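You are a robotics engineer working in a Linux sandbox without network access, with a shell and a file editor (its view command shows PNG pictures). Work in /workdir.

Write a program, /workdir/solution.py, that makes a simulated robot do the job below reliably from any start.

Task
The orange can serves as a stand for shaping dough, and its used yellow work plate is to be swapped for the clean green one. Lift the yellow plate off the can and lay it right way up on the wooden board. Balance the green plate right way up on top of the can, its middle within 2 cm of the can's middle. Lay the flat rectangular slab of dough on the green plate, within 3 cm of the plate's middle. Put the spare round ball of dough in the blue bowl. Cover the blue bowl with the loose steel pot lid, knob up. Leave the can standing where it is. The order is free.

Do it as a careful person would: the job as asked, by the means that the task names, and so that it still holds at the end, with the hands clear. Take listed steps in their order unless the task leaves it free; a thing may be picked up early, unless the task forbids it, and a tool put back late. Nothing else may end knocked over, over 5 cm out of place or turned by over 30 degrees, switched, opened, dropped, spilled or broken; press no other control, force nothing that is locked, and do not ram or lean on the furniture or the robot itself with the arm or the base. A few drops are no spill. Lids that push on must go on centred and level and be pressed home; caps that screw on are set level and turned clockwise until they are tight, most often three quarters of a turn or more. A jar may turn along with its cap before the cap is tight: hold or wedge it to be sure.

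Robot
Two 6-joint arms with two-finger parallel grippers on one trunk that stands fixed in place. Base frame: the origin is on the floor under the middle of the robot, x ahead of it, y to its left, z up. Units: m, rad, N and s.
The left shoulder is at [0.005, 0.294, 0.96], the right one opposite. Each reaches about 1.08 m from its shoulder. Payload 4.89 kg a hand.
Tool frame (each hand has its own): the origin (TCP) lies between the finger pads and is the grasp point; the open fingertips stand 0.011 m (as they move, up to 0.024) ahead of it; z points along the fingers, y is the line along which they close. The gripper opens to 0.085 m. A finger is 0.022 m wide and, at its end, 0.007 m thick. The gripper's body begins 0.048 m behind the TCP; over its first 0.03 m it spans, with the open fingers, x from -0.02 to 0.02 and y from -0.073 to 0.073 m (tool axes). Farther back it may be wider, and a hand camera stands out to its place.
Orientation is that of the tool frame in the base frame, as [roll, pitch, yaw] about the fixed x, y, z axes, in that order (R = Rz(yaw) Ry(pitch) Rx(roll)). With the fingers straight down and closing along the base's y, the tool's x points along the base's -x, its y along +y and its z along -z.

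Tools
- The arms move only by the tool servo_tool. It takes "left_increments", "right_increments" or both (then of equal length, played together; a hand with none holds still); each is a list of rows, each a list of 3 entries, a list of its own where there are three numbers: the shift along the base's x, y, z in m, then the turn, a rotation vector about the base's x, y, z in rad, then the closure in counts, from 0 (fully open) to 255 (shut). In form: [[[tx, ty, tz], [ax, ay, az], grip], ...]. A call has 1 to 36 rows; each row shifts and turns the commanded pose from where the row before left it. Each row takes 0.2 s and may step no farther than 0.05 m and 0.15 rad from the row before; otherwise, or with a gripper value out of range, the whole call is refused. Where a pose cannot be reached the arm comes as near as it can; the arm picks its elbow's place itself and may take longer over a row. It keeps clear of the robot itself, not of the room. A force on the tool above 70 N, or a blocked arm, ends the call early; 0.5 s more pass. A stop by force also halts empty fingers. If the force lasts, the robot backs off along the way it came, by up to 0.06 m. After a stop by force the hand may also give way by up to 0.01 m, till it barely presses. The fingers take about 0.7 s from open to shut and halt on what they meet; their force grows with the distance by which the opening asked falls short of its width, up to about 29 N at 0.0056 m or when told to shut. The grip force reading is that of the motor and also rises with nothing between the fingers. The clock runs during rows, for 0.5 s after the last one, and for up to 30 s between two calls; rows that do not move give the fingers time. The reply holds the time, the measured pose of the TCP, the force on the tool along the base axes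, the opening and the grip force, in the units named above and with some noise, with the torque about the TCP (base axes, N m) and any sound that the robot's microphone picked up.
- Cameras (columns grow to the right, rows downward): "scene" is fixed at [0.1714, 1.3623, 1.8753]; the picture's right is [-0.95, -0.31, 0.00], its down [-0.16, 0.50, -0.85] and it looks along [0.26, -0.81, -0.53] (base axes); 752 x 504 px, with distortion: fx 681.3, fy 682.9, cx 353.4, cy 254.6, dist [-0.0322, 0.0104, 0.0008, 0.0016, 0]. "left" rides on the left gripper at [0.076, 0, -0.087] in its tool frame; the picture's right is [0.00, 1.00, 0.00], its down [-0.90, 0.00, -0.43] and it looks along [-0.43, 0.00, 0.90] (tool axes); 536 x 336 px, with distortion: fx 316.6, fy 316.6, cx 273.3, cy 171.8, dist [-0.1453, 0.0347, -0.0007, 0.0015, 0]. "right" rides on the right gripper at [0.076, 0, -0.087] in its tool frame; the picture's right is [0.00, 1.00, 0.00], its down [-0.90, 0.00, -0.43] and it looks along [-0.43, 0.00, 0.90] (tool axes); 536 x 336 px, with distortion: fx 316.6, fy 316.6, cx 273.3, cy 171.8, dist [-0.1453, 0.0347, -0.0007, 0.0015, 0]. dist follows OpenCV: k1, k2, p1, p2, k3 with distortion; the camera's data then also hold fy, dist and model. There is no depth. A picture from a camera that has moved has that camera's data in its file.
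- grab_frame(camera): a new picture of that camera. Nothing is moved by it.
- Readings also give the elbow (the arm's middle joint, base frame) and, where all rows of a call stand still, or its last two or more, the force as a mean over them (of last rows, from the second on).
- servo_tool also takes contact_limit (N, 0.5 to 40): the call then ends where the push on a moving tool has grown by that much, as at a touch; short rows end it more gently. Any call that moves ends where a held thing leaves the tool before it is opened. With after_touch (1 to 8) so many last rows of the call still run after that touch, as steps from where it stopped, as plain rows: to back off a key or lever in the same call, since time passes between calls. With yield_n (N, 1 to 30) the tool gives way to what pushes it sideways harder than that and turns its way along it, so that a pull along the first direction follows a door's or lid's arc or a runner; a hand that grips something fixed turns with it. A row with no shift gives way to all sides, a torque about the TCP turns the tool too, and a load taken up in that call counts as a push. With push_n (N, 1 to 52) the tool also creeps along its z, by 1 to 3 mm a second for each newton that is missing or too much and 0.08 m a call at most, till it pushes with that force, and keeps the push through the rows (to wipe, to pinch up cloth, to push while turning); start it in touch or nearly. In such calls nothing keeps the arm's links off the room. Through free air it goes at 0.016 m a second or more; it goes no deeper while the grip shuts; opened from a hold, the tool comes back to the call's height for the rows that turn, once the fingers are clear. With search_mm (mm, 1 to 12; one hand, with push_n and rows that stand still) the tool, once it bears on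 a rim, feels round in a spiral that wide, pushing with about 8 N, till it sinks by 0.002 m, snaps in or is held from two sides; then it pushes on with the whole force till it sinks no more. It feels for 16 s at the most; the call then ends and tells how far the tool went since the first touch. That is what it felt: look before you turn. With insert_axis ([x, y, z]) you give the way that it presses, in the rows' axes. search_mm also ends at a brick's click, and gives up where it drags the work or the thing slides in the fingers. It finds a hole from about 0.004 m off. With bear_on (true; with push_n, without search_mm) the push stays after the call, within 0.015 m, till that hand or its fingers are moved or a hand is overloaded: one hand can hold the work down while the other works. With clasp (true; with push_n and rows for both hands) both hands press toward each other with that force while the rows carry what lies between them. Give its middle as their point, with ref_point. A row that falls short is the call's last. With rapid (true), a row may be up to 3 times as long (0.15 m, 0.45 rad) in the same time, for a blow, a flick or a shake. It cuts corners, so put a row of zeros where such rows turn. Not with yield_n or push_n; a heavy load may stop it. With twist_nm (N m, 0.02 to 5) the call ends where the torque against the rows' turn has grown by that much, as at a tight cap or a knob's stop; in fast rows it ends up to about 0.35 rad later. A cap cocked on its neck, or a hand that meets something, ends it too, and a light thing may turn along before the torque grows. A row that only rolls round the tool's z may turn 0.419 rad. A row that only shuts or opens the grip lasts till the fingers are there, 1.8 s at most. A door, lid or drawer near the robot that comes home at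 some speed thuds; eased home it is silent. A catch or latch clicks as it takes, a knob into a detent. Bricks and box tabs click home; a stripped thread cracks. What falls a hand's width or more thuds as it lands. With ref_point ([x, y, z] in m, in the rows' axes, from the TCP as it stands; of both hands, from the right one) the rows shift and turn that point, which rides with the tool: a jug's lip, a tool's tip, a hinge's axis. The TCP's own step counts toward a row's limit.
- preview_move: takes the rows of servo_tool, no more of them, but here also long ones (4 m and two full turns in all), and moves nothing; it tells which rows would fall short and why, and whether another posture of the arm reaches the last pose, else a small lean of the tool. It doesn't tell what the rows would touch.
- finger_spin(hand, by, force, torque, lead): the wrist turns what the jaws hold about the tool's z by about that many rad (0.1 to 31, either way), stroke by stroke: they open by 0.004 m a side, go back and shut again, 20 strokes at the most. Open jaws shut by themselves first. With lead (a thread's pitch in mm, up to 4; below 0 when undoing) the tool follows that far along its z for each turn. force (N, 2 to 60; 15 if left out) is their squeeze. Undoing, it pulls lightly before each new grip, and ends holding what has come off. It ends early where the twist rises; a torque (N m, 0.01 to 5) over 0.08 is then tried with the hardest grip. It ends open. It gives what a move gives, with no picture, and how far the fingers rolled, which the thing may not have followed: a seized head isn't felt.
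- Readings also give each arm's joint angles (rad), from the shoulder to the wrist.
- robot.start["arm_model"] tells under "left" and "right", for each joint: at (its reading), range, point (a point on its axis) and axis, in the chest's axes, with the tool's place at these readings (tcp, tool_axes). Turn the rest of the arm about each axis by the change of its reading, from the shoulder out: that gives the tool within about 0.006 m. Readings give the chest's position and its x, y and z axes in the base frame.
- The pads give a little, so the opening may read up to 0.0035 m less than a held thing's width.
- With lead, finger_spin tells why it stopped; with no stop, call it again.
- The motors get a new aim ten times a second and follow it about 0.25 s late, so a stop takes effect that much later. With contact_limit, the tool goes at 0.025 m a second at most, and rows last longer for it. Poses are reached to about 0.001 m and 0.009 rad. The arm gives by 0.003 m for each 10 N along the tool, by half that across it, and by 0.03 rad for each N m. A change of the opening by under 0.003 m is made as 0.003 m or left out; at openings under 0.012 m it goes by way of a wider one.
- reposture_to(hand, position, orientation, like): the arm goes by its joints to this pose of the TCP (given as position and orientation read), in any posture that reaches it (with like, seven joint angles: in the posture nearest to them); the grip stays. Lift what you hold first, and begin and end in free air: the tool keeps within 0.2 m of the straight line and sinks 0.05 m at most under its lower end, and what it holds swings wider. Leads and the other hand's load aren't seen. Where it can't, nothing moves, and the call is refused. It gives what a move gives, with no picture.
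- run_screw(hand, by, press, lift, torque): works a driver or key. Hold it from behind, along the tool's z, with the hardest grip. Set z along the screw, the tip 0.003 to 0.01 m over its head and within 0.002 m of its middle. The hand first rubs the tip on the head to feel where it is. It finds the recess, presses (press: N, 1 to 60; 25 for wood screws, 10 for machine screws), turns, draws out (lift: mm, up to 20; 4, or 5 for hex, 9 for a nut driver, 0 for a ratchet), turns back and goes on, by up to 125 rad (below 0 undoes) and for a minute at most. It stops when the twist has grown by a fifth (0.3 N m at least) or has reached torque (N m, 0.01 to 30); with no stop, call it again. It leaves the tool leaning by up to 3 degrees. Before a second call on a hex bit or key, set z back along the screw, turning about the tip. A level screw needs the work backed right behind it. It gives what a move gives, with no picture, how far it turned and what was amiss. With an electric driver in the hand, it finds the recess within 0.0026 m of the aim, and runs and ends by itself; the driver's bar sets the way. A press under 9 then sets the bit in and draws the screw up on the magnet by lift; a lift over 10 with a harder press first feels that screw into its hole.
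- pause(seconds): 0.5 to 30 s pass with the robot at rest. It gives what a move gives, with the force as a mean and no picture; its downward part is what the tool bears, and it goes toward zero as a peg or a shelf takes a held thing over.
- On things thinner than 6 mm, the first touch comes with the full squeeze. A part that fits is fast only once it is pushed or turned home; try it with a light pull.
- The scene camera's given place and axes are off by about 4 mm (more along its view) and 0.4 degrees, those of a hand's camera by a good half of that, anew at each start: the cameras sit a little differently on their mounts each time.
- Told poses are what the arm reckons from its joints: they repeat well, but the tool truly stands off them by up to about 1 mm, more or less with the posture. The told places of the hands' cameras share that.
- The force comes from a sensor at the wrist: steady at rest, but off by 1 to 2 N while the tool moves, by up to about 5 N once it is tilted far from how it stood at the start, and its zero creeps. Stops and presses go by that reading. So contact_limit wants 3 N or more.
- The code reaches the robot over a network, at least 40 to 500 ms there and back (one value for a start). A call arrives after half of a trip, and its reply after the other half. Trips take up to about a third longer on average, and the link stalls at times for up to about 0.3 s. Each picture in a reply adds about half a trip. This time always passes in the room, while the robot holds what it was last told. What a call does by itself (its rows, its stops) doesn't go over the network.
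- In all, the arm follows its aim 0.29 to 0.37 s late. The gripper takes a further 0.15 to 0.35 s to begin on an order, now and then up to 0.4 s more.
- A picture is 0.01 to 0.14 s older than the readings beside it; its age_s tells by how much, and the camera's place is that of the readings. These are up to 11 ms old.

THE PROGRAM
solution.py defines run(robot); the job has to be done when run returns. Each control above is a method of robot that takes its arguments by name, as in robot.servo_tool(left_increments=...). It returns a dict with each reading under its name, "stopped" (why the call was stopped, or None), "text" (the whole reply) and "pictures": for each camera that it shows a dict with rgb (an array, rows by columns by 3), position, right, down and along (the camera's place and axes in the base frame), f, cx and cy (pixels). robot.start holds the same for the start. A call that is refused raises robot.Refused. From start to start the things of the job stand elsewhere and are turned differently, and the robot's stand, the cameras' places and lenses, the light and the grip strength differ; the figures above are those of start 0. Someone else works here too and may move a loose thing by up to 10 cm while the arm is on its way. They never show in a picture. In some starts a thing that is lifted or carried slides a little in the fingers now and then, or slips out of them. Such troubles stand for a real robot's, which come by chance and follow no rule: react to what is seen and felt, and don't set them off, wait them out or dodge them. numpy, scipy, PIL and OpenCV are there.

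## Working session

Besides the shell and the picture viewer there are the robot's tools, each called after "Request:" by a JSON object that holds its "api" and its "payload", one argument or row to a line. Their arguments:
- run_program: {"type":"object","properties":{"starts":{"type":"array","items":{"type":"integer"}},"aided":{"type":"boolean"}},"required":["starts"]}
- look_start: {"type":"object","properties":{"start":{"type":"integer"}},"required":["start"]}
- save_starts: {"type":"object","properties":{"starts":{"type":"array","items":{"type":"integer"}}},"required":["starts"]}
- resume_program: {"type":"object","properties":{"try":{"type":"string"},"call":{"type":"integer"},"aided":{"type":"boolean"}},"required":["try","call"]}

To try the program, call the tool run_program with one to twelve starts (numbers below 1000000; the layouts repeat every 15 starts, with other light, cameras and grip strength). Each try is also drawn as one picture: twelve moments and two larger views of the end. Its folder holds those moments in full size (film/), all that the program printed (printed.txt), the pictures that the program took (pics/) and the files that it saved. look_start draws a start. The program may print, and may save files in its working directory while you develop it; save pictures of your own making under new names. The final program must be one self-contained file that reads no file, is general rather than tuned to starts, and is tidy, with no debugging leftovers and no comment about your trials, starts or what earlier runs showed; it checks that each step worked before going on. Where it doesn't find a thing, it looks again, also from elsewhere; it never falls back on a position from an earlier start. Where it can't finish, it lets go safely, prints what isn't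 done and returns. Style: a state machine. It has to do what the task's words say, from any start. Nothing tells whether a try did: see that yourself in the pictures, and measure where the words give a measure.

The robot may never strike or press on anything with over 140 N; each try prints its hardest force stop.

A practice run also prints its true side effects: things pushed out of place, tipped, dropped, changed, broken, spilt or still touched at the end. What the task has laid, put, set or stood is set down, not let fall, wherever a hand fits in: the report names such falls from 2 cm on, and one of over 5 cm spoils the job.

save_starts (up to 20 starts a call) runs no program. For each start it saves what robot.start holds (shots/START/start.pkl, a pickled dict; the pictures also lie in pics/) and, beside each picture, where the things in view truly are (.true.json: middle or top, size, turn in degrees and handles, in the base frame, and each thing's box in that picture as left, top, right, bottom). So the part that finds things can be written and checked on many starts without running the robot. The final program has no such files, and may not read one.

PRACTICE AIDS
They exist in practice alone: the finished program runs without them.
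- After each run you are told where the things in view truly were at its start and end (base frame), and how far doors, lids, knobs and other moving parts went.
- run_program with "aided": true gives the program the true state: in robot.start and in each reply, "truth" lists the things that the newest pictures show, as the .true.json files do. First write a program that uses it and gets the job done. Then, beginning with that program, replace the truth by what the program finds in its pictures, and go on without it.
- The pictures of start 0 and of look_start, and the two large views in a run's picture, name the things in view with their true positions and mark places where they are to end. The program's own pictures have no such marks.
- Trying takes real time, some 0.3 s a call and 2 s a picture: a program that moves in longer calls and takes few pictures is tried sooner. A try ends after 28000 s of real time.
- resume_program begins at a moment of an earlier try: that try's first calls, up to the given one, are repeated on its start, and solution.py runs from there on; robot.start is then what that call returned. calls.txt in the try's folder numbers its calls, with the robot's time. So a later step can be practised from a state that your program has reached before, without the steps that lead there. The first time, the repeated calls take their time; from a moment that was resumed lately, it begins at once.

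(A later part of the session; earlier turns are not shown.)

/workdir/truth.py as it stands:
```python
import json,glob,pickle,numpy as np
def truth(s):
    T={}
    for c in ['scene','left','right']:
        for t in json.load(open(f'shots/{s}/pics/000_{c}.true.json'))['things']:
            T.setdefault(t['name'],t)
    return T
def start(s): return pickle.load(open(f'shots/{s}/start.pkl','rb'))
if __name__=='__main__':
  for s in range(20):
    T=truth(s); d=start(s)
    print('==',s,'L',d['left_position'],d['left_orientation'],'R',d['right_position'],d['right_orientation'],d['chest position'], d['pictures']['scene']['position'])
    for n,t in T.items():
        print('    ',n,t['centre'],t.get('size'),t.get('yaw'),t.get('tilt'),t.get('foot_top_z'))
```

View /workdir/view/sc0.png

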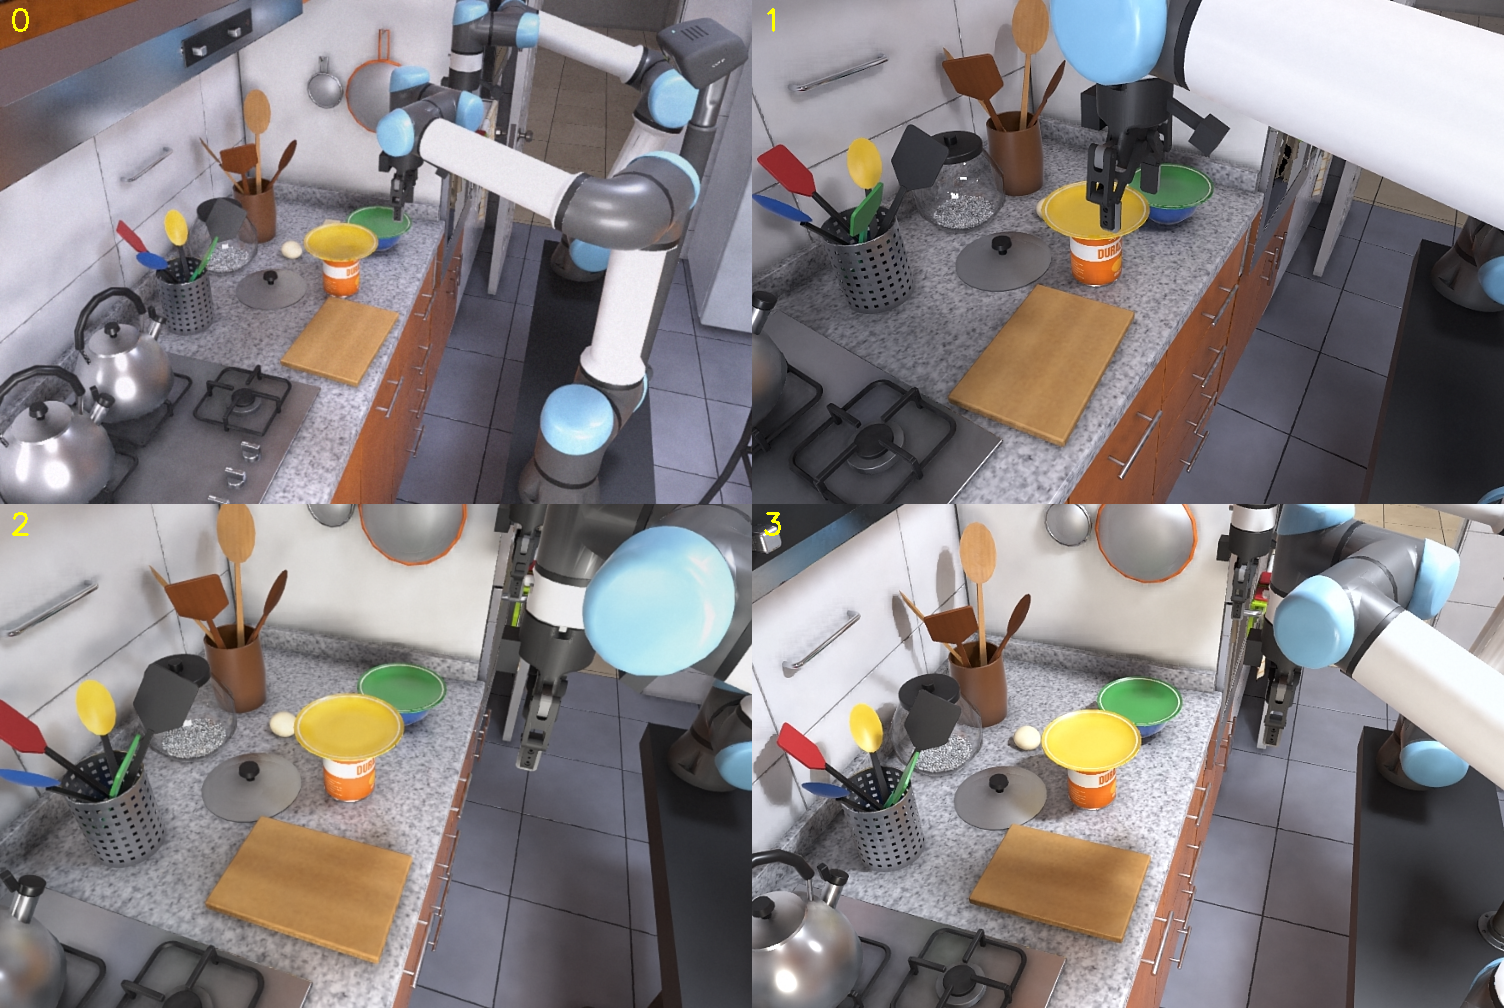

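View /workdir/view/sc1.png

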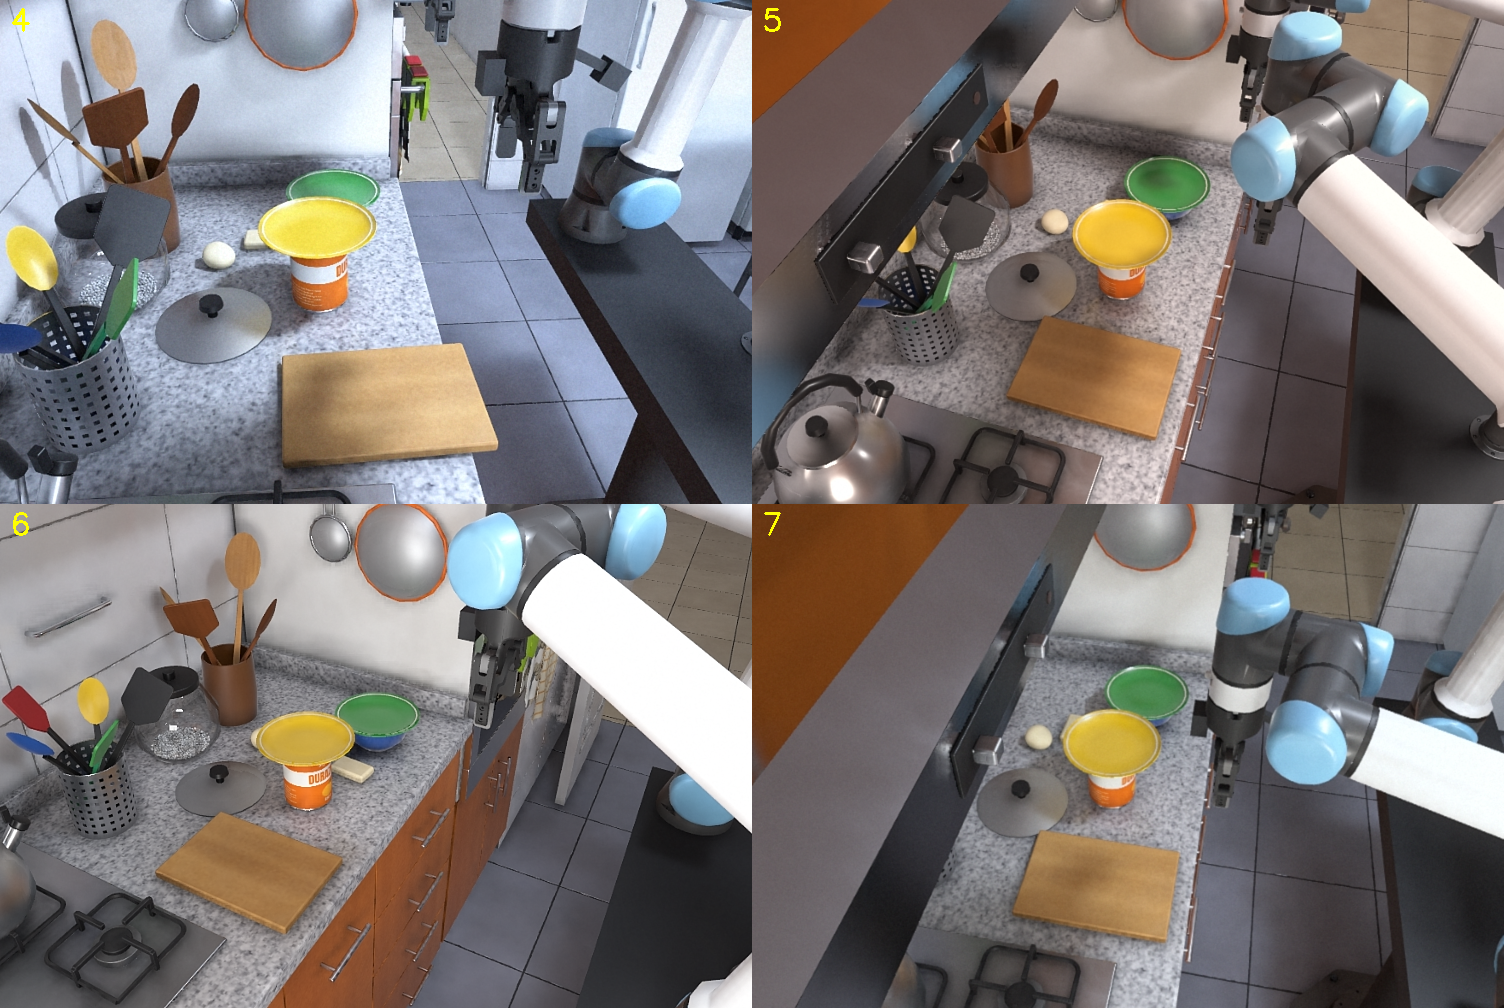

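View /workdir/view/sc2.png

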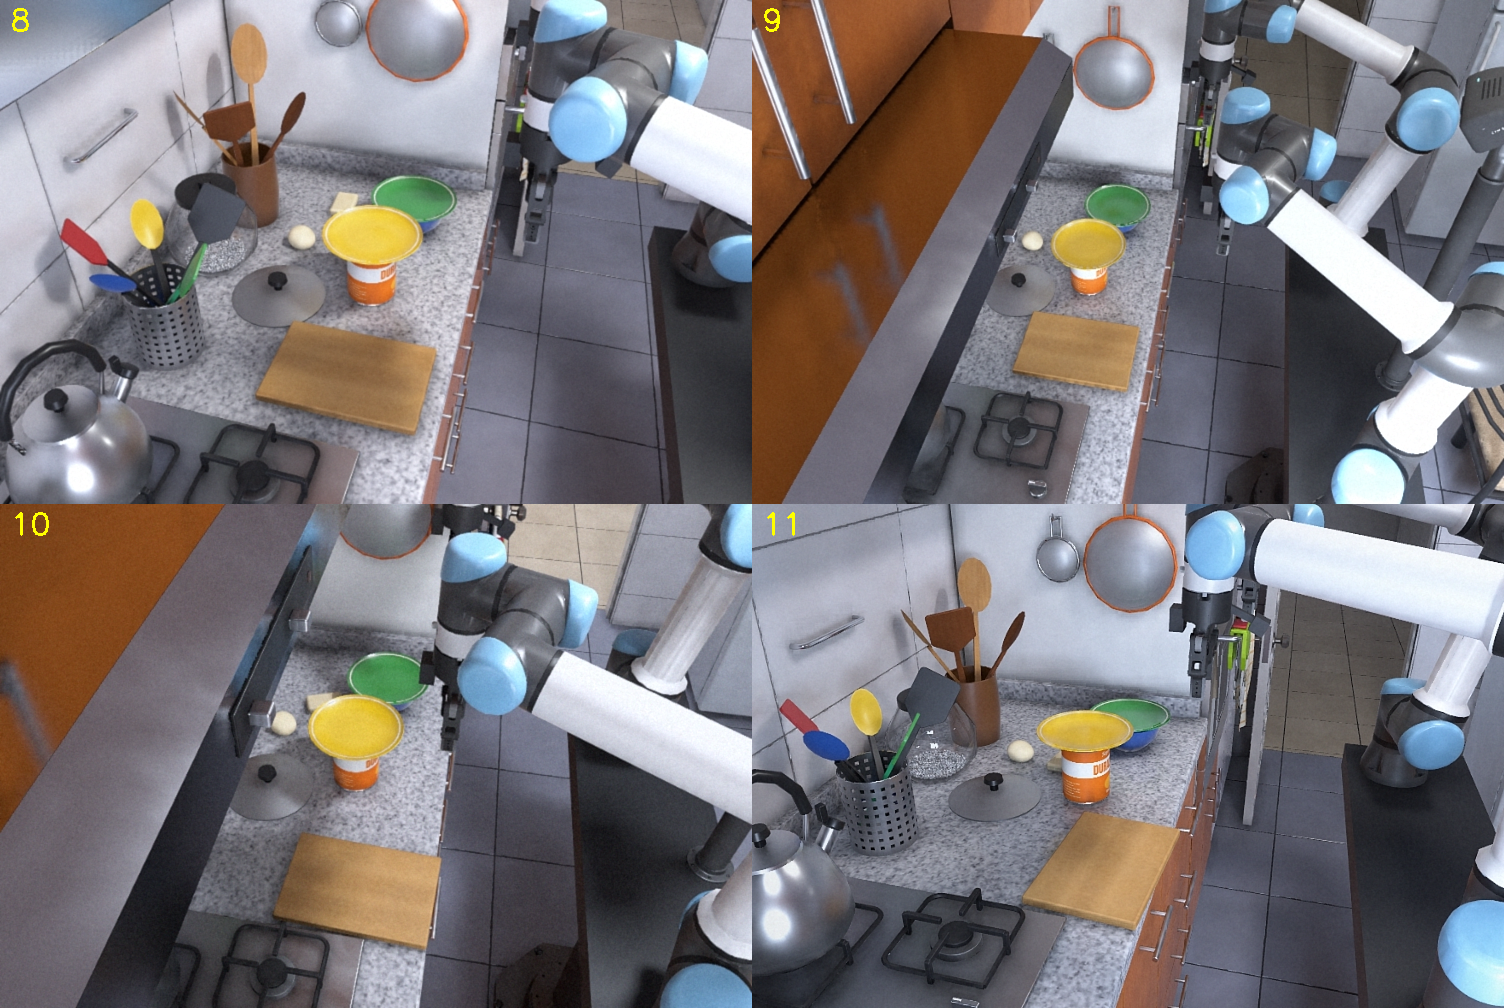

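View /workdir/view/sc3.png

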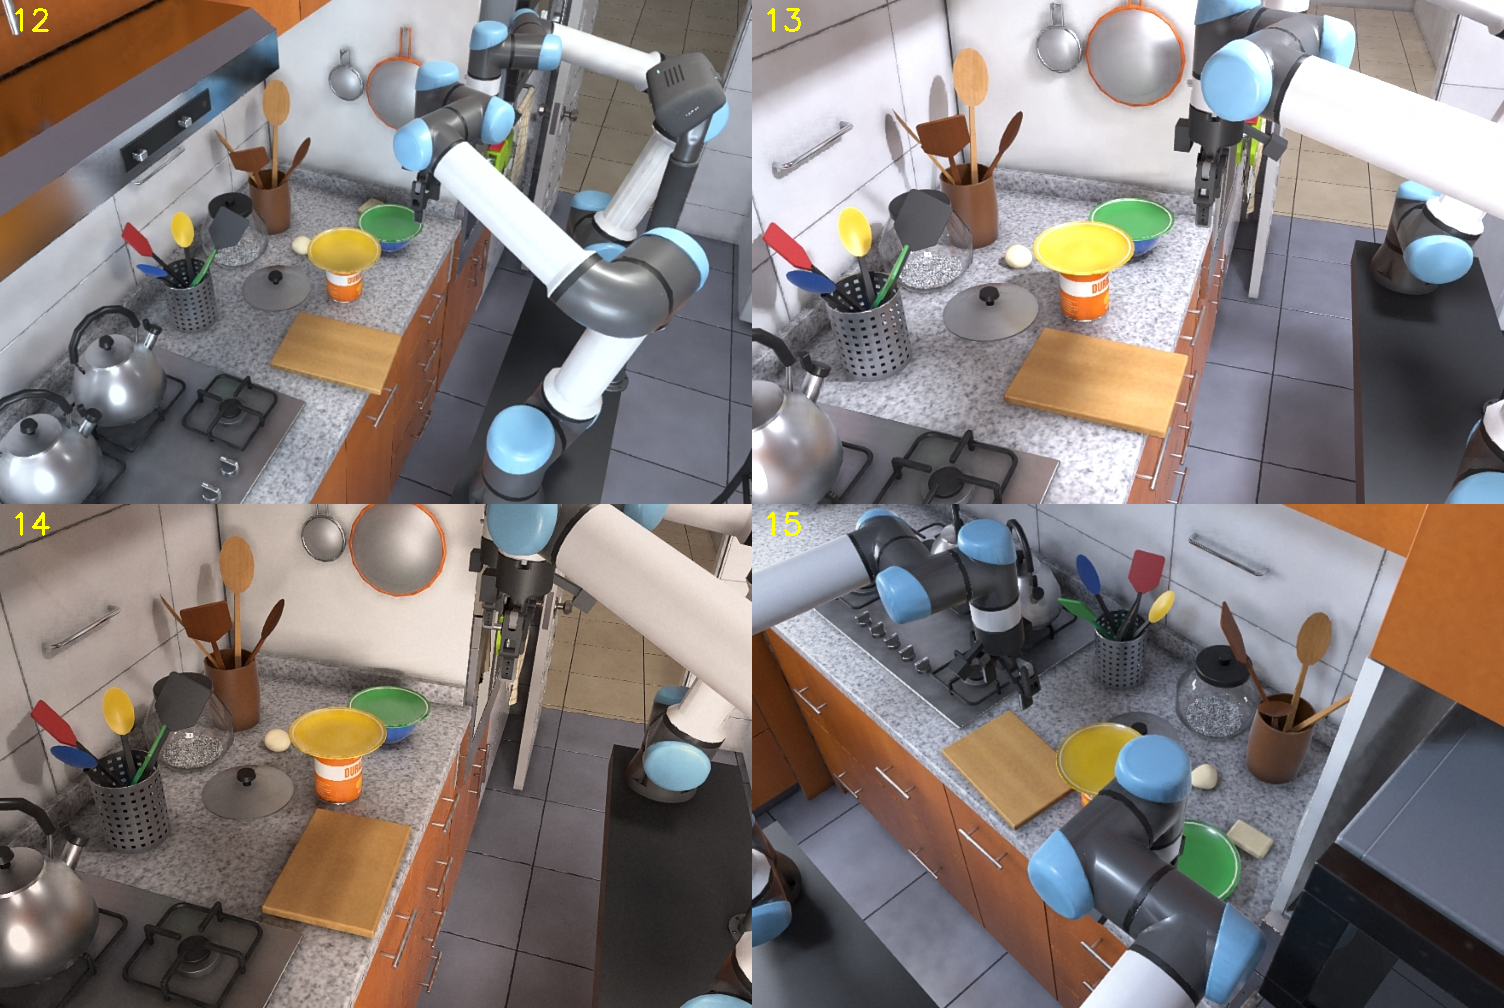

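```bash
cd /workdir; python3 -c "
from truth import *
for s in range(20):
    T=truth(s); d=start(s)
    c=np.array(T['peach can']['centre'])
    def r(n):
        if n not in T: return None
        return [round(float(x),3) for x in (np.array(T[n]['centre'])-c)[:2]]+[T[n].get('yaw')]
    print(s,c[:2],'board',r('wooden board'),'slab',r('dough slab'),'ball',r('dough ball'),'lid',r('pot lid'),'bowl',r('soup bowl'),'cam',d['pictures']['scene']['position'], d['pictures']['left']['f'],d['pictures']['left']['rgb'].shape, d['pictures']['left']['dist'][:2])
names={}
for s in range(20):
    T=truth(s); c=np.array(T['peach can']['centre']); c[2]=0
    for n,t in T.items(): names.setdefault(n,(np.round(np.array(t['centre'])-c,3),t.get('size'),t.get('foot_top_z')))
for n,v in names.items(): print(n,v)
"
python3 -c "
import cv2,numpy as np
ims=[]
for s in [1,2,3,5,7,9]:
    row=[]
    for c in ['right','left']:
        im=cv2.imread(f'shots/{s}/pics/000_{c}.png'); cv2.putText(im,str(s),(10,30),0,1,(0,255,255),2); row.append(cv2.resize(im,(536,336)))
    ims.append(np.hstack(row))
cv2.imwrite('view/h.png',np.hstack([np.vstack(ims[:3]),np.vstack(ims[3:])]))
ims=[]
for s in range(16,20):
    im=cv2.imread(f'shots/{s}/pics/000_scene.png'); cv2.putText(im,str(s),(10,30),0,1,(0,255,255),2); ims.append(cv2.resize(im,(752,504)))
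cv2.imwrite(f'view/sc4.png',np.vstack([np.hstack(ims[:2]),np.hstack(ims[2:])]))
"
```

```text
0 [0.63 0.03] board [-0.069, 0.197, -95.0] slab [0.123, -0.26, 95.0] ball [0.177, -0.107, -91.0] lid [0.165, 0.06, -90.0] bowl [-0.03, -0.23, -90.0] cam [0.1714 1.3623 1.8753] 316.6 (336, 536, 3) [-0.1453  0.0347]
1 [0.68 0.03] board [-0.045, 0.212, -82.0] slab [0.048, -0.096, -166.0] ball [0.177, -0.107, -91.0] lid [0.165, 0.06, -90.0] bowl [-0.03, -0.23, -90.0] cam [0.2757 0.6742 1.5184] 316.6 (336, 536, 3) [-0.1453  0.0347]
2 [ 0.73 -0.02] board [-0.02, 0.22, 0.0] slab [0.063, -0.102, -155.0] ball [0.177, -0.107, -91.0] lid [0.165, 0.06, -90.0] bowl [-0.03, -0.23, -90.0] cam [0.4939 0.6289 1.5626] 316.6 (336, 536, 3) [-0.1453  0.0347]
3 [ 0.68 -0.02] board [-0.02, 0.22, 0.0] slab [0.015, -0.107, -8.0] ball [0.177, -0.107, -91.0] lid [0.165, 0.06, -90.0] bowl [-0.03, -0.23, -90.0] cam [0.368  0.8876 1.7856] 316.6 (336, 536, 3) [-0.1453  0.0347]
4 [ 0.68 -0.07] board [-0.077, 0.236, 2.0] slab [0.098, -0.165, -1.0] ball [0.177, -0.107, -91.0] lid [0.165, 0.06, -90.0] bowl [-0.03, -0.23, -90.0] cam [0.6746 0.7036 1.5017] 316.6 (336, 536, 3) [-0.1453  0.0347]
5 [ 0.63 -0.07] board [-0.02, 0.22, 0.0] slab [0.08, -0.165, 81.0] ball [0.177, -0.107, -91.0] lid [0.165, 0.06, -90.0] bowl [-0.03, -0.23, -90.0] cam [0.3877 0.768  1.8949] 316.6 (336, 536, 3) [-0.1453  0.0347]
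6 [0.73 0.03] board [-0.02, 0.22, 0.0] slab [-0.036, -0.108, 175.0] ball [0.177, -0.107, -91.0] lid [0.165, 0.06, -90.0] bowl [-0.03, -0.23, -90.0] cam [0.1526 0.9033 1.7099] 316.6 (336, 536, 3) [-0.1453  0.0347]
7 [ 0.73 -0.02] board [-0.02, 0.22, 0.0] slab [0.109, -0.153, -92.0] ball [0.177, -0.107, -91.0] lid [0.165, 0.06, -90.0] bowl [-0.03, -0.23, -90.0] cam [0.5621 0.8696 1.8973] 316.6 (336, 536, 3) [-0.1453  0.0347]
8 [ 0.73 -0.02] board [-0.02, 0.22, 0.0] slab [0.131, -0.258, 92.0] ball [0.177, -0.107, -91.0] lid [0.165, 0.06, -90.0] bowl [-0.03, -0.23, -90.0] cam [0.4888 0.9354 1.7494] 316.6 (336, 536, 3) [-0.1453  0.0347]
9 [ 0.68 -0.07] board [-0.02, 0.22, 0.0] slab [0.05, -0.105, -1.0] ball [0.177, -0.107, -91.0] lid [0.165, 0.06, -90.0] bowl [-0.03, -0.23, -90.0] cam [0.4154 1.0893 2.1415] 316.6 (336, 536, 3) [-0.1453  0.0347]
10 [ 0.63 -0.02] board [-0.054, 0.266, 177.0] slab [0.105, -0.196, -158.0] ball [0.177, -0.107, -91.0] lid [0.165, 0.06, -90.0] bowl [-0.03, -0.23, -90.0] cam [0.4684 0.9013 1.9047] 316.6 (336, 536, 3) [-0.1453  0.0347]
11 [0.68 0.03] board [-0.101, 0.222, 85.0] slab [0.078, -0.103, -97.0] ball [0.177, -0.107, -91.0] lid [0.165, 0.06, -90.0] bowl [-0.03, -0.23, -90.0] cam [0.338  1.1313 1.5644] 316.6 (336, 536, 3) [-0.1453  0.0347]
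12 [0.58 0.08] board [-0.075, 0.201, -174.0] slab [0.082, -0.357, 79.0] ball [0.177, -0.107, -91.0] lid [0.165, 0.06, -90.0] bowl [-0.03, -0.23, -90.0] cam [0.0194 1.2506 2.0466] 316.6 (336, 536, 3) [-0.1453  0.0347]
13 [0.68 0.03] board [-0.083, 0.184, -1.0] slab [0.014, -0.365, 20.0] ball [0.177, -0.107, -91.0] lid [0.165, 0.06, -90.0] bowl [-0.03, -0.23, -90.0] cam [0.3554 1.0066 1.6721] 316.6 (336, 536, 3) [-0.1453  0.0347]
14 [ 0.68 -0.02] board [-0.082, 0.205, 93.0] slab [0.098, -0.136, 178.0] ball [0.177, -0.107, -91.0] lid [0.165, 0.06, -90.0] bowl [-0.03, -0.23, -90.0] cam [0.3077 0.9749 1.6894] 316.6 (336, 536, 3) [-0.1453  0.0347]
15 [0.63 0.03] board [-0.069, 0.197, -95.0] slab [0.123, -0.26, 95.0] ball [0.177, -0.107, -91.0] lid [0.165, 0.06, -90.0] bowl [-0.03, -0.23, -90.0] cam [ 0.0427 -0.5304  1.984 ] 316.6 (336, 536, 3) [-0.1453  0.0347]
16 [0.68 0.03] board [-0.045, 0.212, -82.0] slab [0.048, -0.096, -166.0] ball [0.177, -0.107, -91.0] lid [0.165, 0.06, -90.0] bowl [-0.03, -0.23, -90.0] cam [0.3717 1.3801 1.9326] 316.6 (336, 536, 3) [-0.1453  0.0347]
17 [ 0.73 -0.02] board [-0.02, 0.22, 0.0] slab [0.063, -0.102, -155.0] ball [0.177, -0.107, -91.0] lid [0.165, 0.06, -90.0] bowl [-0.03, -0.23, -90.0] cam [0.3837 0.8514 1.8155] 316.6 (336, 536, 3) [-0.1453  0.0347]
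18 [ 0.68 -0.02] board [-0.02, 0.22, 0.0] slab [0.015, -0.107, -8.0] ball [0.177, -0.107, -91.0] lid [0.165, 0.06, -90.0] bowl [-0.03, -0.23, -90.0] cam [0.223  0.5387 1.524 ] 316.6 (336, 536, 3) [-0.1453  0.0347]
19 [ 0.68 -0.07] board [-0.077, 0.236, 2.0] slab [0.098, -0.165, -1.0] ball [0.177, -0.107, -91.0] lid [0.165, 0.06, -90.0] bowl [-0.03, -0.23, -90.0] cam [0.4783 0.5715 1.6513] 316.6 (336, 536, 3) [-0.1453  0.0347]
fruit plate (array([0.   , 0.   , 1.026]), [0.18, 0.18, 0.023], [1.015, 1.038])
wooden board (array([-0.069,  0.197,  0.908]), [0.26, 0.18, 0.016], [0.9, 0.916])
bread plate (array([-0.03 , -0.23 ,  0.964]), [0.18, 0.18, 0.023], [0.953, 0.975])
peach can (array([0.   , 0.   , 0.957]), [0.09, 0.09, 0.115], [0.9, 1.015])
dough slab (array([ 0.123, -0.26 ,  0.909]), [0.08, 0.05, 0.018], [0.9, 0.918])
dough ball (array([ 0.177, -0.107,  0.917]), [0.058, 0.058, 0.035], [0.89, 0.943])
soup bowl (array([-0.03 , -0.23 ,  0.931]), [0.14, 0.133, 0.061], [0.9, 0.961])
pot lid (array([0.165, 0.06 , 0.922]), [0.178, 0.178, 0.045], [0.9, 0.945])
strainer (array([ 0.02 , -0.403,  1.291]), [0.047, 0.21, 0.294], [1.143, 1.439])
silicone pot grip (array([-0.23 , -0.523,  1.051]), [0.076, 0.041, 0.118], [0.992, 1.11])
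microwave door (array([-0.252, -0.666,  1.391]), None, None)
tea strainer (array([ 0.19 , -0.415,  1.279]), [0.024, 0.1, 0.149], [1.203, 1.354])
spatula (array([0.253, 0.206, 1.039]), [0.096, 0.074, 0.314], [0.872, 1.206])
wooden spoon (array([ 0.267, -0.178,  1.05 ]), [0.04, 0.111, 0.322], [0.89, 1.209])
oven function knob (array([-0.189, -0.558,  1.18 ]), None, None)
microwave turntable (array([-0.087, -0.675,  1.293]), None, None)
serving spoon (array([0.306, 0.2  , 1.023]), [0.085, 0.062, 0.274], [0.881, 1.165])
```

View /workdir/view/h.png

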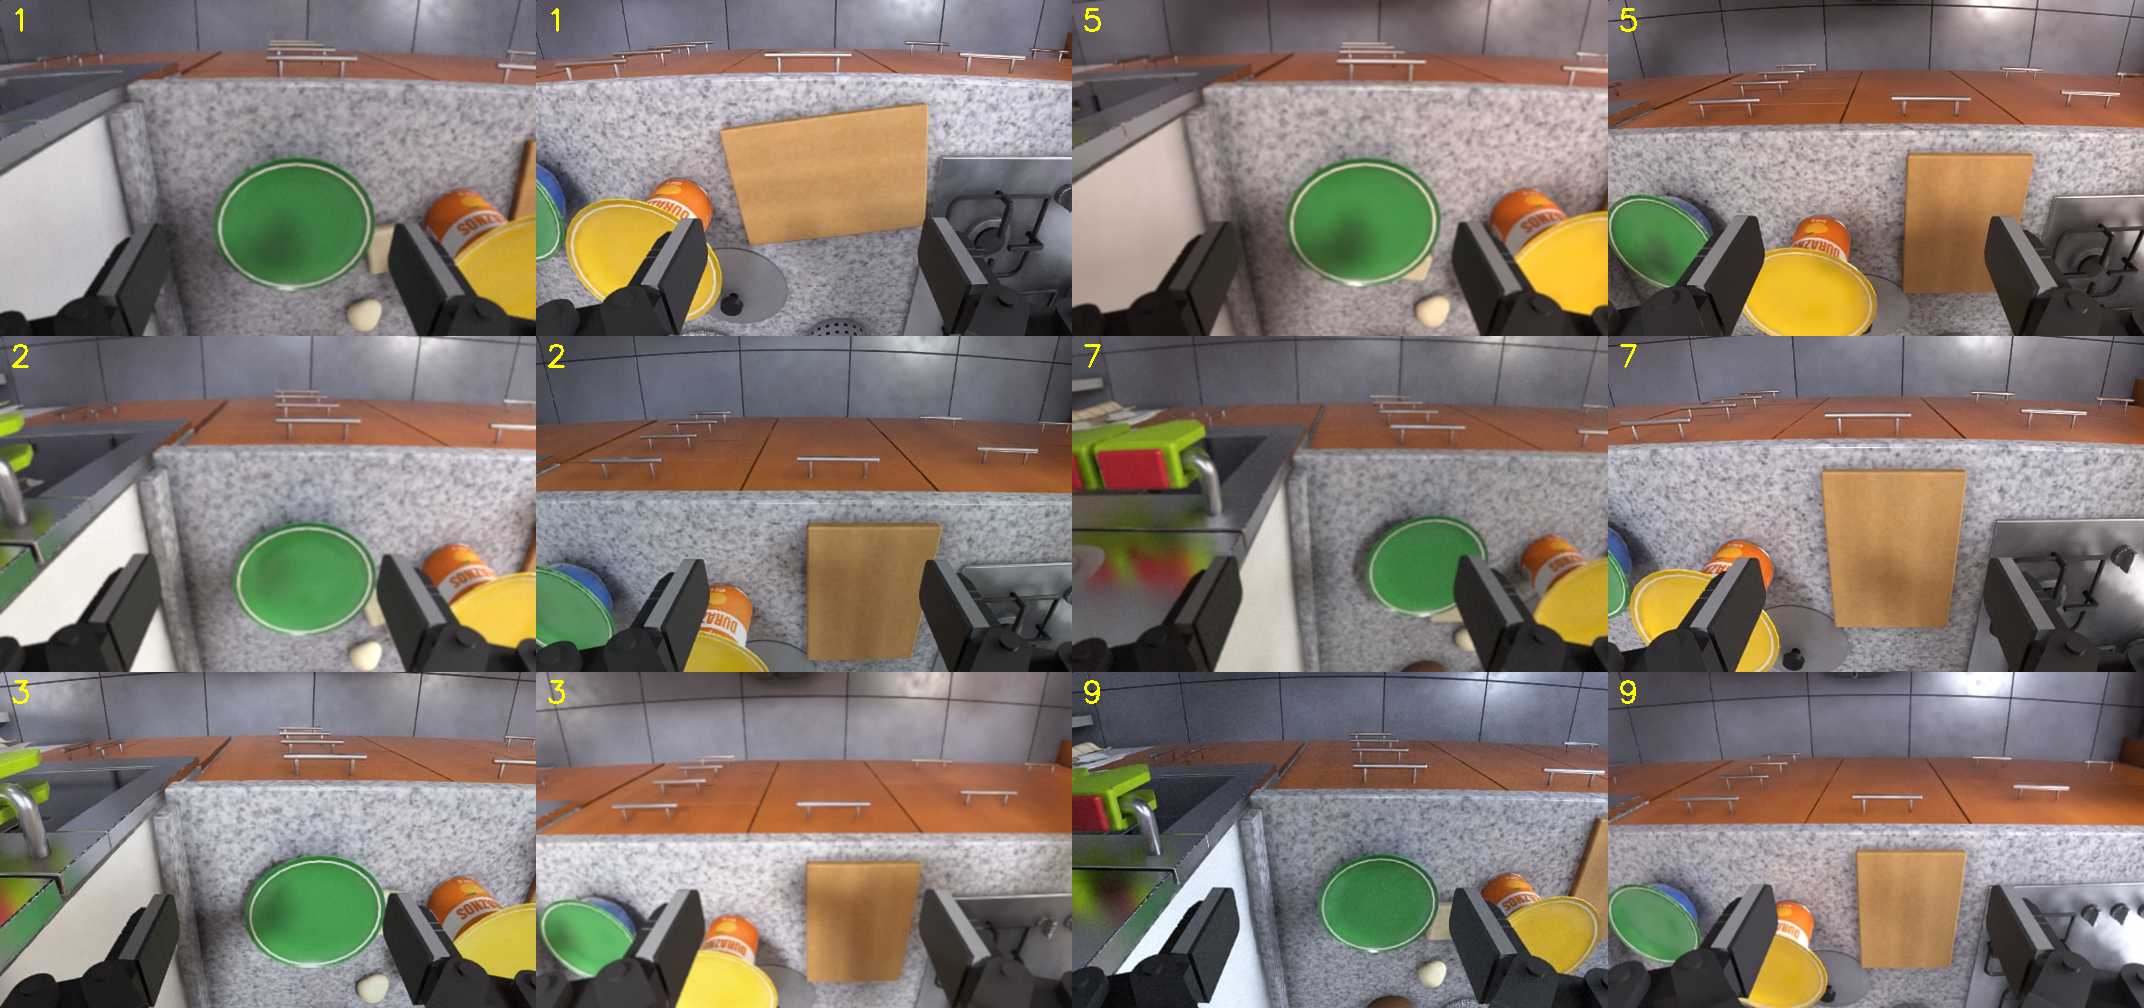

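View /workdir/view/sc4.png

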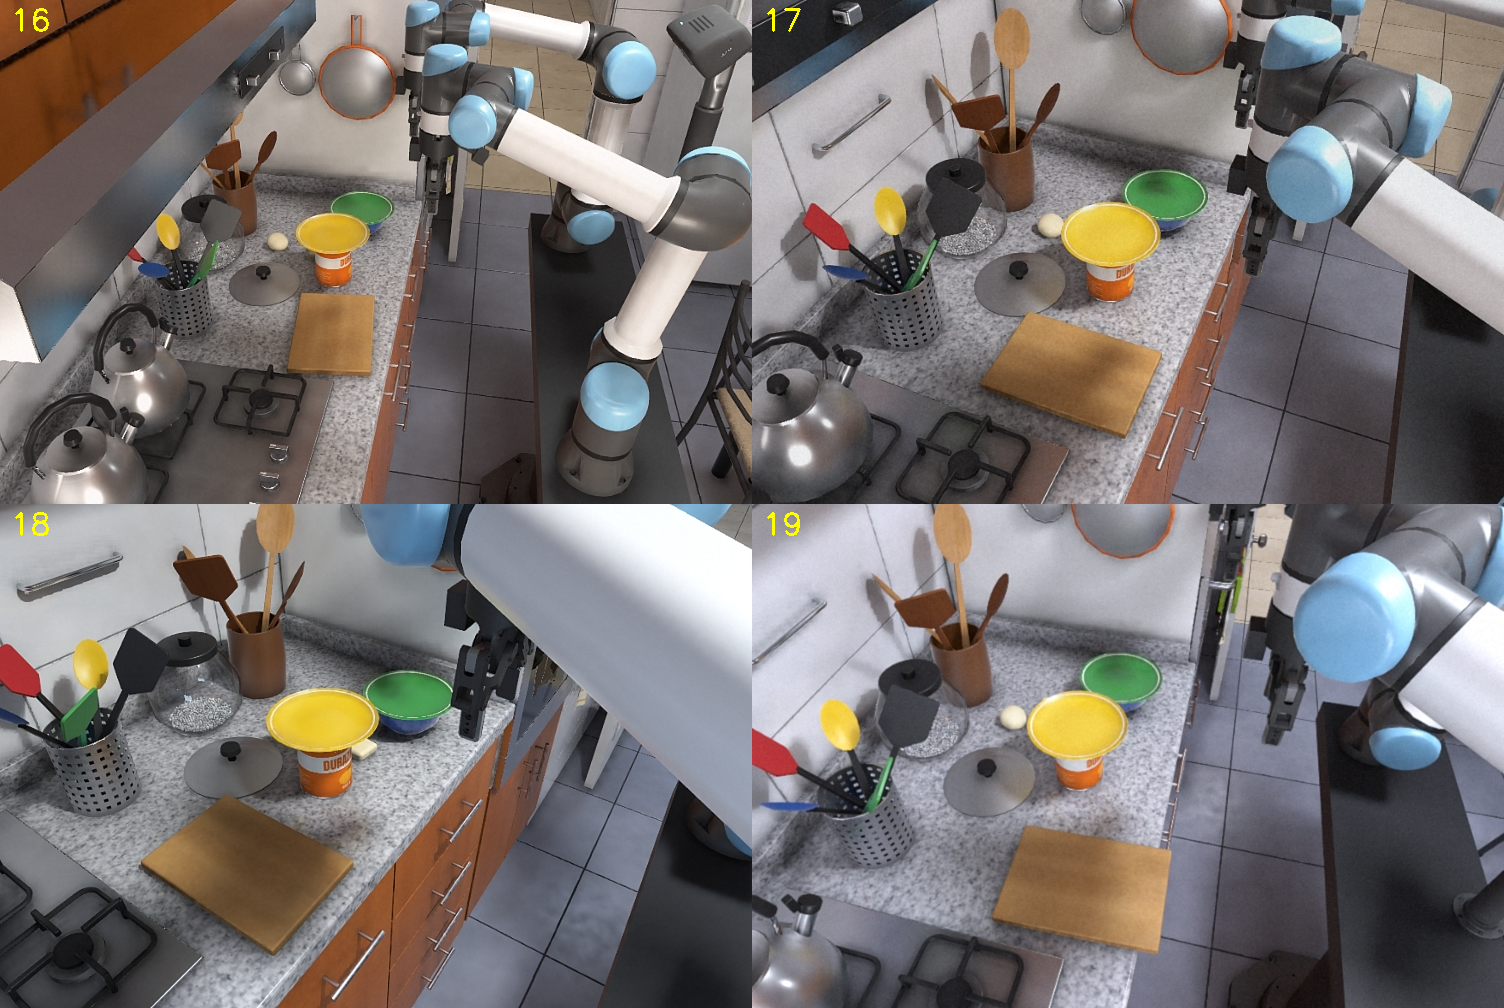

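```bash
cd /workdir; cat > geo.py <<'E'
import numpy as np, cv2
from truth import *
def proj(c,P):
    P=np.asarray(P,float); d=P-c['position']
    z=d@c['along']; x=d@c['right']/z; y=d@c['down']/z
    k1,k2,p1,p2,k3=c['dist']; r2=x*x+y*y
    f=1+k1*r2+k2*r2*r2+k3*r2**3
    xd=x*f+2*p1*x*y+p2*(r2+2*x*x); yd=y*f+p1*(r2+2*y*y)+2*p2*x*y
    return np.stack([c['f']*xd+c['cx'],c['fy']*yd+c['cy']],-1)
def rays(c,uv):
    uv=np.asarray(uv,float).reshape(-1,1,2)
    K=np.array([[c['f'],0,c['cx']],[0,c['fy'],c['cy']],[0,0,1]])
    n=cv2.undistortPointsIter(uv,K,np.asarray(c['dist'],float),None,None,(3,30,1e-9)).reshape(-1,2)
    d=n[:,:1]*c['right']+n[:,1:]*c['down']+c['along']
    return d/np.linalg.norm(d,axis=1,keepdims=True)
def scam(s,cam='scene'):
    c=dict(start(s)['pictures'][cam]); o=np.array(truth(s)['peach can']['centre']); o[2]=0
    c['position']=c['position']-o
    return c
def tri(obs):
    A=np.zeros((3,3));b=np.zeros(3);L=[]
    for c,uv in obs:
        if isinstance(c,int): c=scam(c)
        d=rays(c,uv)[0]; M=np.eye(3)-np.outer(d,d); A+=M; b+=M@c['position']; L.append((M,c['position']))
    p=np.linalg.solve(A,b)
    return p.round(3),[round(float(np.linalg.norm(M@(p-o))),3) for M,o in L]
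def onplane(c,uv,axis,val):
    if isinstance(c,int): c=scam(c)
    d=rays(c,uv); t=(val-c['position'][axis])/d[:,axis]
    return c['position']+d*t[:,None]
E
python3 -c "
from geo import *
ims=[]
for s in [8,15,13,4]:
    c=scam(s)
    X,Y=np.meshgrid(np.arange(0.5,-0.25,-0.0015),np.arange(0.6,-0.5,-0.0015),indexing='ij')
    uv=proj(c,np.stack([X,Y,0*X+0.9],-1)).astype('f4')
    im=cv2.remap(c['rgb'][...,::-1],uv[...,0],uv[...,1],1)
    for x in np.arange(-0.2,0.5,0.1):
        r=int((0.5-x)/0.0015); cv2.line(im,(0,r),(im.shape[1],r),(0,255,255),1); cv2.putText(im,'%.1f'%x,(0,r),0,0.5,(0,0,255),1)
    for y in np.arange(-0.4,0.6,0.1):
        r=int((0.6-y)/0.0015); cv2.line(im,(r,0),(r,im.shape[0]),(0,255,255),1); cv2.putText(im,'%.1f'%y,(r,15),0,0.5,(0,0,255),1)
    ims.append(im)
cv2.imwrite('view/o.png',np.vstack([np.hstack(ims[:2]),np.hstack(ims[2:])]))
print('hood corner top',tri([(12,(277,28)),(9,(1072-752,57))]))
print('hood corner bottom',tri([(12,(279,68)),(9,(1073-752,92))]))
print('hood knob', tri([(12,(186,122)),(0,(236,36)),(5,(948-752,150)),(7,(1036-752,645-504))]))
print('hood knob', tri([(12,(140,156)),(0,(200,50)),(5,(863-752,258)),(7,(988-752,750-504))]))
print('jar knob', tri([(1,(955-752,137)),(15,(1220-752,655-504)),(18,(186,640-504))]))
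print('big wooden spoon', tri([(0,(257,111)),(15,(1314-752,637-504)),(8,(250,55)),(13,(971-752,75))]))
print('small spoon', tri([(0,(288,154)),(8,(295,110)),(13,(1012-752,130)),(4,(186,108))]))
print('brown spatula', tri([(0,(239,158)),(8,(229,122)),(13,(945-752,135)),(4,(117,118)),(18,(206,578-504))]))
print('black spatula', tri([(1,(920-752,157)),(8,(215,212)),(13,(922-752,217)),(4,(133,225)),(18,(140,660-504))]))
print('yellow spoon', tri([(1,(864-752,162)),(8,(147,223)),(13,(855-752,230)),(4,(32,258)),(15,(1162-752,605-504))]))
print('green', tri([(1,(867-752,210)),(8,(195,262)),(13,(897-752,268)),(4,(125,290)),(15,(1076-752,610-504))]))
print('red', tri([(1,(783-752,168)),(8,(82,240)),(13,(788-752,245)),(15,(1145-752,570-504))]))
print('blue', tri([(1,(780-752,208)),(8,(112,283)),(13,(812-752,281)),(15,(1088-752,572-504))]))
print('brown pot top', tri([(1,(1013-752,122)),(8,(250,155)),(13,(968-752,178)),(15,(1283-752,712-504))]))
print('steel pot top', tri([(1,(862-752,230)),(8,(160,287)),(13,(863-752,297)),(15,(1120-752,625-504))]))
"

```

```text
hood corner top (array([-0.06 ,  0.332,  1.692]), [0.002, 0.002])
hood corner bottom (array([-0.057,  0.326,  1.631]), [0.005, 0.005])
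hood knob (array([-0.065,  0.575,  1.66 ]), [0.004, 0.005, 0.002, 0.001])
hood knob (array([-0.067,  0.667,  1.665]), [0.006, 0.007, 0.003, 0.001])
jar knob (array([ 0.32 , -0.015,  1.084]), [0.002, 0.001, 0.003])
big wooden spoon (array([ 0.3  , -0.201,  1.254]), [0.006, 0.004, 0.011, 0.007])
small spoon (array([ 0.199, -0.155,  1.172]), [0.006, 0.014, 0.008, 0.004])
brown spatula (array([ 0.282, -0.051,  1.194]), [0.008, 0.008, 0.009, 0.007, 0.005])
black spatula (array([0.222, 0.149, 1.14 ]), [0.003, 0.006, 0.01, 0.002, 0.006])
yellow spoon (array([0.347, 0.163, 1.103]), [0.005, 0.009, 0.009, 0.004, 0.002])
green (array([0.201, 0.268, 1.122]), [0.01, 0.012, 0.008, 0.007, 0.007])
red (array([0.403, 0.261, 1.121]), [0.01, 0.012, 0.006, 0.006])
blue (array([0.301, 0.337, 1.123]), [0.005, 0.009, 0.005, 0.002])
brown pot top (array([ 0.313, -0.177,  1.047]), [0.006, 0.014, 0.014, 0.002])
steel pot top (array([0.298, 0.238, 1.031]), [0.003, 0.012, 0.011, 0.004])
```

View /workdir/view/o.png

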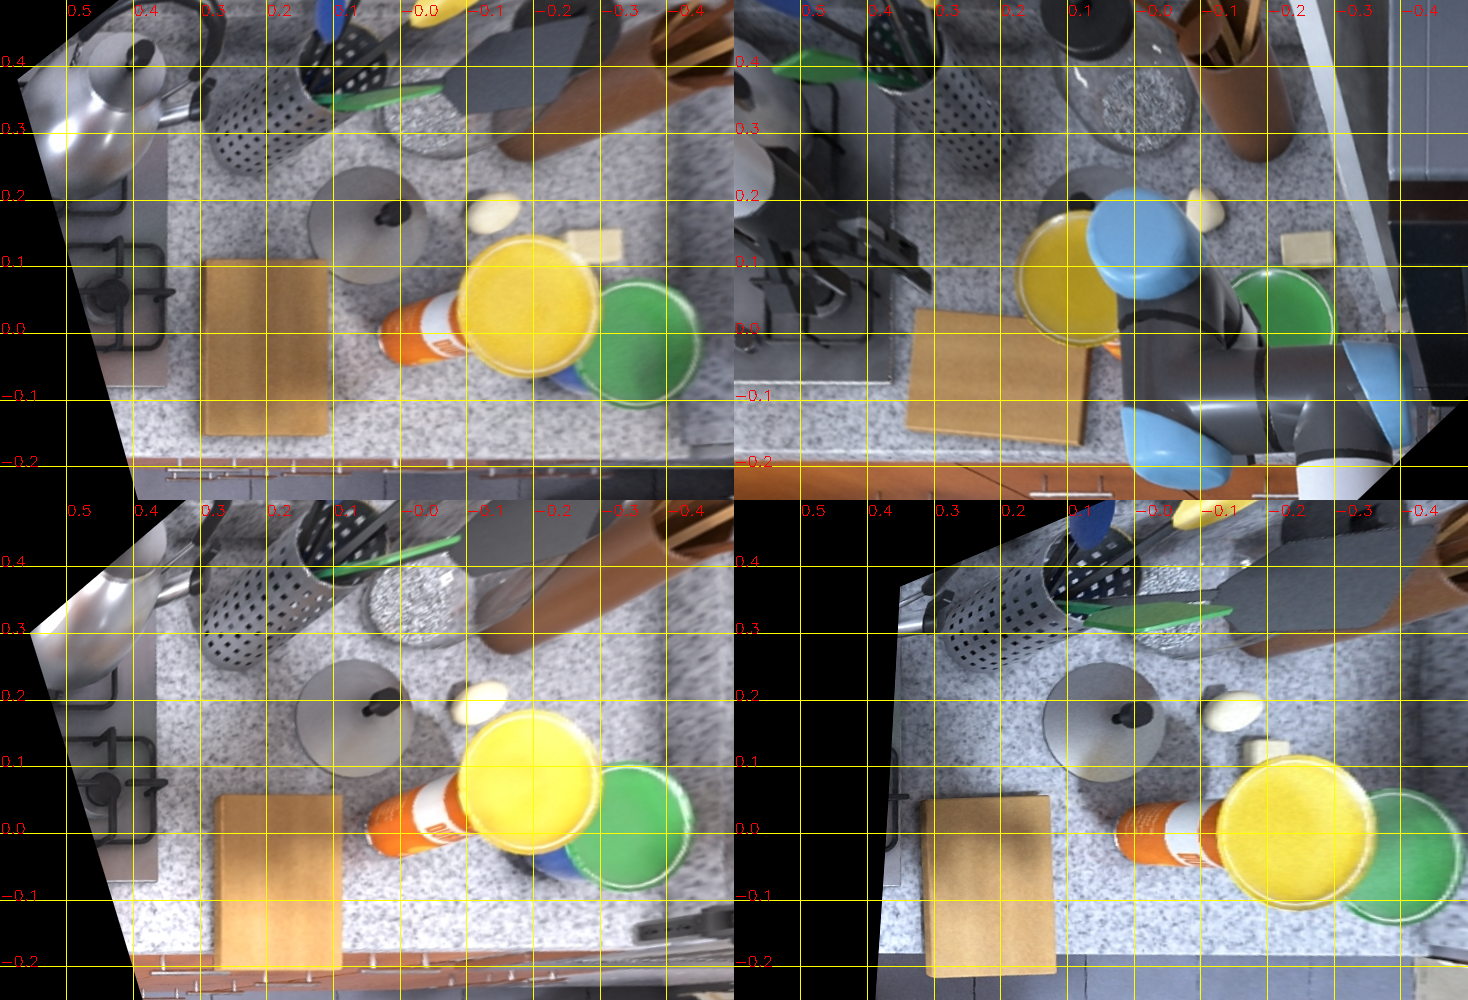

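```bash
cd /workdir; mkdir -p dev; cat > dev/base.py <<'E'
import numpy as np, cv2, pickle
from scipy.spatial.transform import Rotation as Rot
def unit(v):
    v=np.asarray(v,float); return v/np.linalg.norm(v)
def side_R(az,pitch,sign):
    u=np.array([np.cos(az),np.sin(az),0]); up=np.array([0,0,1.])
    z=np.cos(pitch)*u-np.sin(pitch)*up; y=sign*(np.sin(pitch)*u+np.cos(pitch)*up)
    return np.column_stack([np.cross(y,z),y,z])
def down_R(az=0,lean=0,roll=0):
    R0=np.array([[-1,0,0],[0,1,0],[0,0,-1.]])
    return Rot.from_euler('z',az).as_matrix()@Rot.from_euler('y',-lean).as_matrix()@R0@Rot.from_euler('z',roll).as_matrix()
class B:
    def __init__(s,robot):
        s.r=robot; s.last=robot.start; s.g={'left':0,'right':0}; s.T={}; s.n=0; s.upd(robot.start)
    def upd(s,r):
        s.last=dict(s.last,**r)
        for t in r.get('truth',[]) or []:
            s.T[t['name']]=t
        return r
    def pose(s,h):
        return np.array(s.last[h+'_position']),Rot.from_euler('xyz',s.last[h+'_orientation']).as_matrix()
    def rows(s,h,p,R,step=0.04,turn=0.12,g=None):
        p0,R0=s.pose(h); R=R0 if R is None else R
        d=np.asarray(p)-p0; w=Rot.from_matrix(R@R0.T).as_rotvec()
        n=int(max(1,np.ceil(np.linalg.norm(d)/step),np.ceil(np.linalg.norm(w)/turn)))
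        if g is not None: s.g[h]=g
        return [[(d/n).tolist(),(w/n).tolist(),s.g[h]]]*n
    def go(s,h,p,R=None,step=0.04,turn=0.12,g=None,wait=0,**k):
        rows=s.rows(h,p,R,step,turn,g); rows=rows+[[[0,0,0],[0,0,0],s.g[h]]]*wait
        for i in range(0,len(rows),36):
            r=s.upd(s.r.servo_tool(**{h+'_increments':rows[i:i+36]},**k))
        s.show(h,r,p); return r
    def grip(s,h,g,n=1):
        s.g[h]=g
        r=s.upd(s.r.servo_tool(**{h+'_increments':[[[0,0,0],[0,0,0],g]]*n})); s.show(h,r); return r
    def show(s,h,r,p=None):
        print(h,'t',r['time'],'p',r[h+'_position'],'want',None if p is None else np.round(p,4),'F',r[h+'_wrist_force'],'M',r[h+'_torque'],'w',r[h+'_grip_width'],'ff',r[h+'_finger_force'],'stop',r['stopped'],'pics',list(r.get('pictures',{})))
    def snap(s,cam,name=None):
        r=s.upd(s.r.grab_frame(camera=cam))
        s.n+=1
        pickle.dump(r,open(f'snap_{name or s.n}.pkl','wb'))
        return r
    def tell(s,*names):
        for n in names:
            t=s.T.get(n); print('   ',n,t and {k:t[k] for k in t if k not in('name','box','size')})
E
cat > dev/ex1.py <<'E'
def run(robot):
    b=B(robot); print([k for k in robot.start], type(robot.start.get('truth')))
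    can=np.array(b.T['peach can']['centre']); can[2]=0
    th=np.radians(27)
    h='left'
    R=side_R(0,th,1)
    r=b.go(h,can+[-0.22,0.0,1.10],R,g=170)
    print(r['text']); print(list(r))
    b.snap('left'); r=b.snap('scene'); print(r['text']); print(list(r))
    R2=side_R(np.radians(-10),np.radians(2),1)
    b.go(h,can+[-0.17,0.0,1.02],R2); b.snap('left')
    b.go(h,can+[-0.17,0.0,1.045],R2); b.snap('left')
    rim=can+[-0.088,0,1.035]
    b.go(h,rim-0.05*R[:,2],R); b.snap('left')
    b.go(h,rim-0.002*R[:,2],R,step=0.015); b.snap('left'); b.tell('fruit plate','peach can')
    r=b.grip(h,255,4); print(r['text']); b.snap('left'); b.tell('fruit plate','peach can')
    p,_=b.pose(h)
    b.go(h,p+[0,0,0.04],R,step=0.01,wait=3); b.snap('left'); b.snap('scene'); b.tell('fruit plate','peach can')
    r=b.upd(robot.pause(seconds=10)); print(r['text']); b.snap('left'); b.tell('fruit plate','peach can')
    bd=np.array(b.T['wooden board']['centre'])
    b.go(h,[bd[0]-0.09,bd[1],p[2]+0.04],R,step=0.03,wait=2); b.snap('left'); b.tell('fruit plate')
    b.go(h,[bd[0]-0.09,bd[1],0.97],R,step=0.03,wait=2); b.snap('left'); b.snap('scene'); b.tell('fruit plate')
    r=b.go(h,[bd[0]-0.09,bd[1],0.93],R,step=0.005,contact_limit=3); print(r['text']); b.snap('left'); b.snap('scene'); b.tell('fruit plate','wooden board')
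    b.grip(h,215,3); b.snap('left');  b.tell('fruit plate','wooden board')
    p,_=b.pose(h)
    b.go(h,p-0.05*R[:,2],R,step=0.01); b.snap('left');  b.tell('fruit plate','wooden board')
E
cat dev/base.py dev/ex1.py > solution.py
```

```text
(no output)
```

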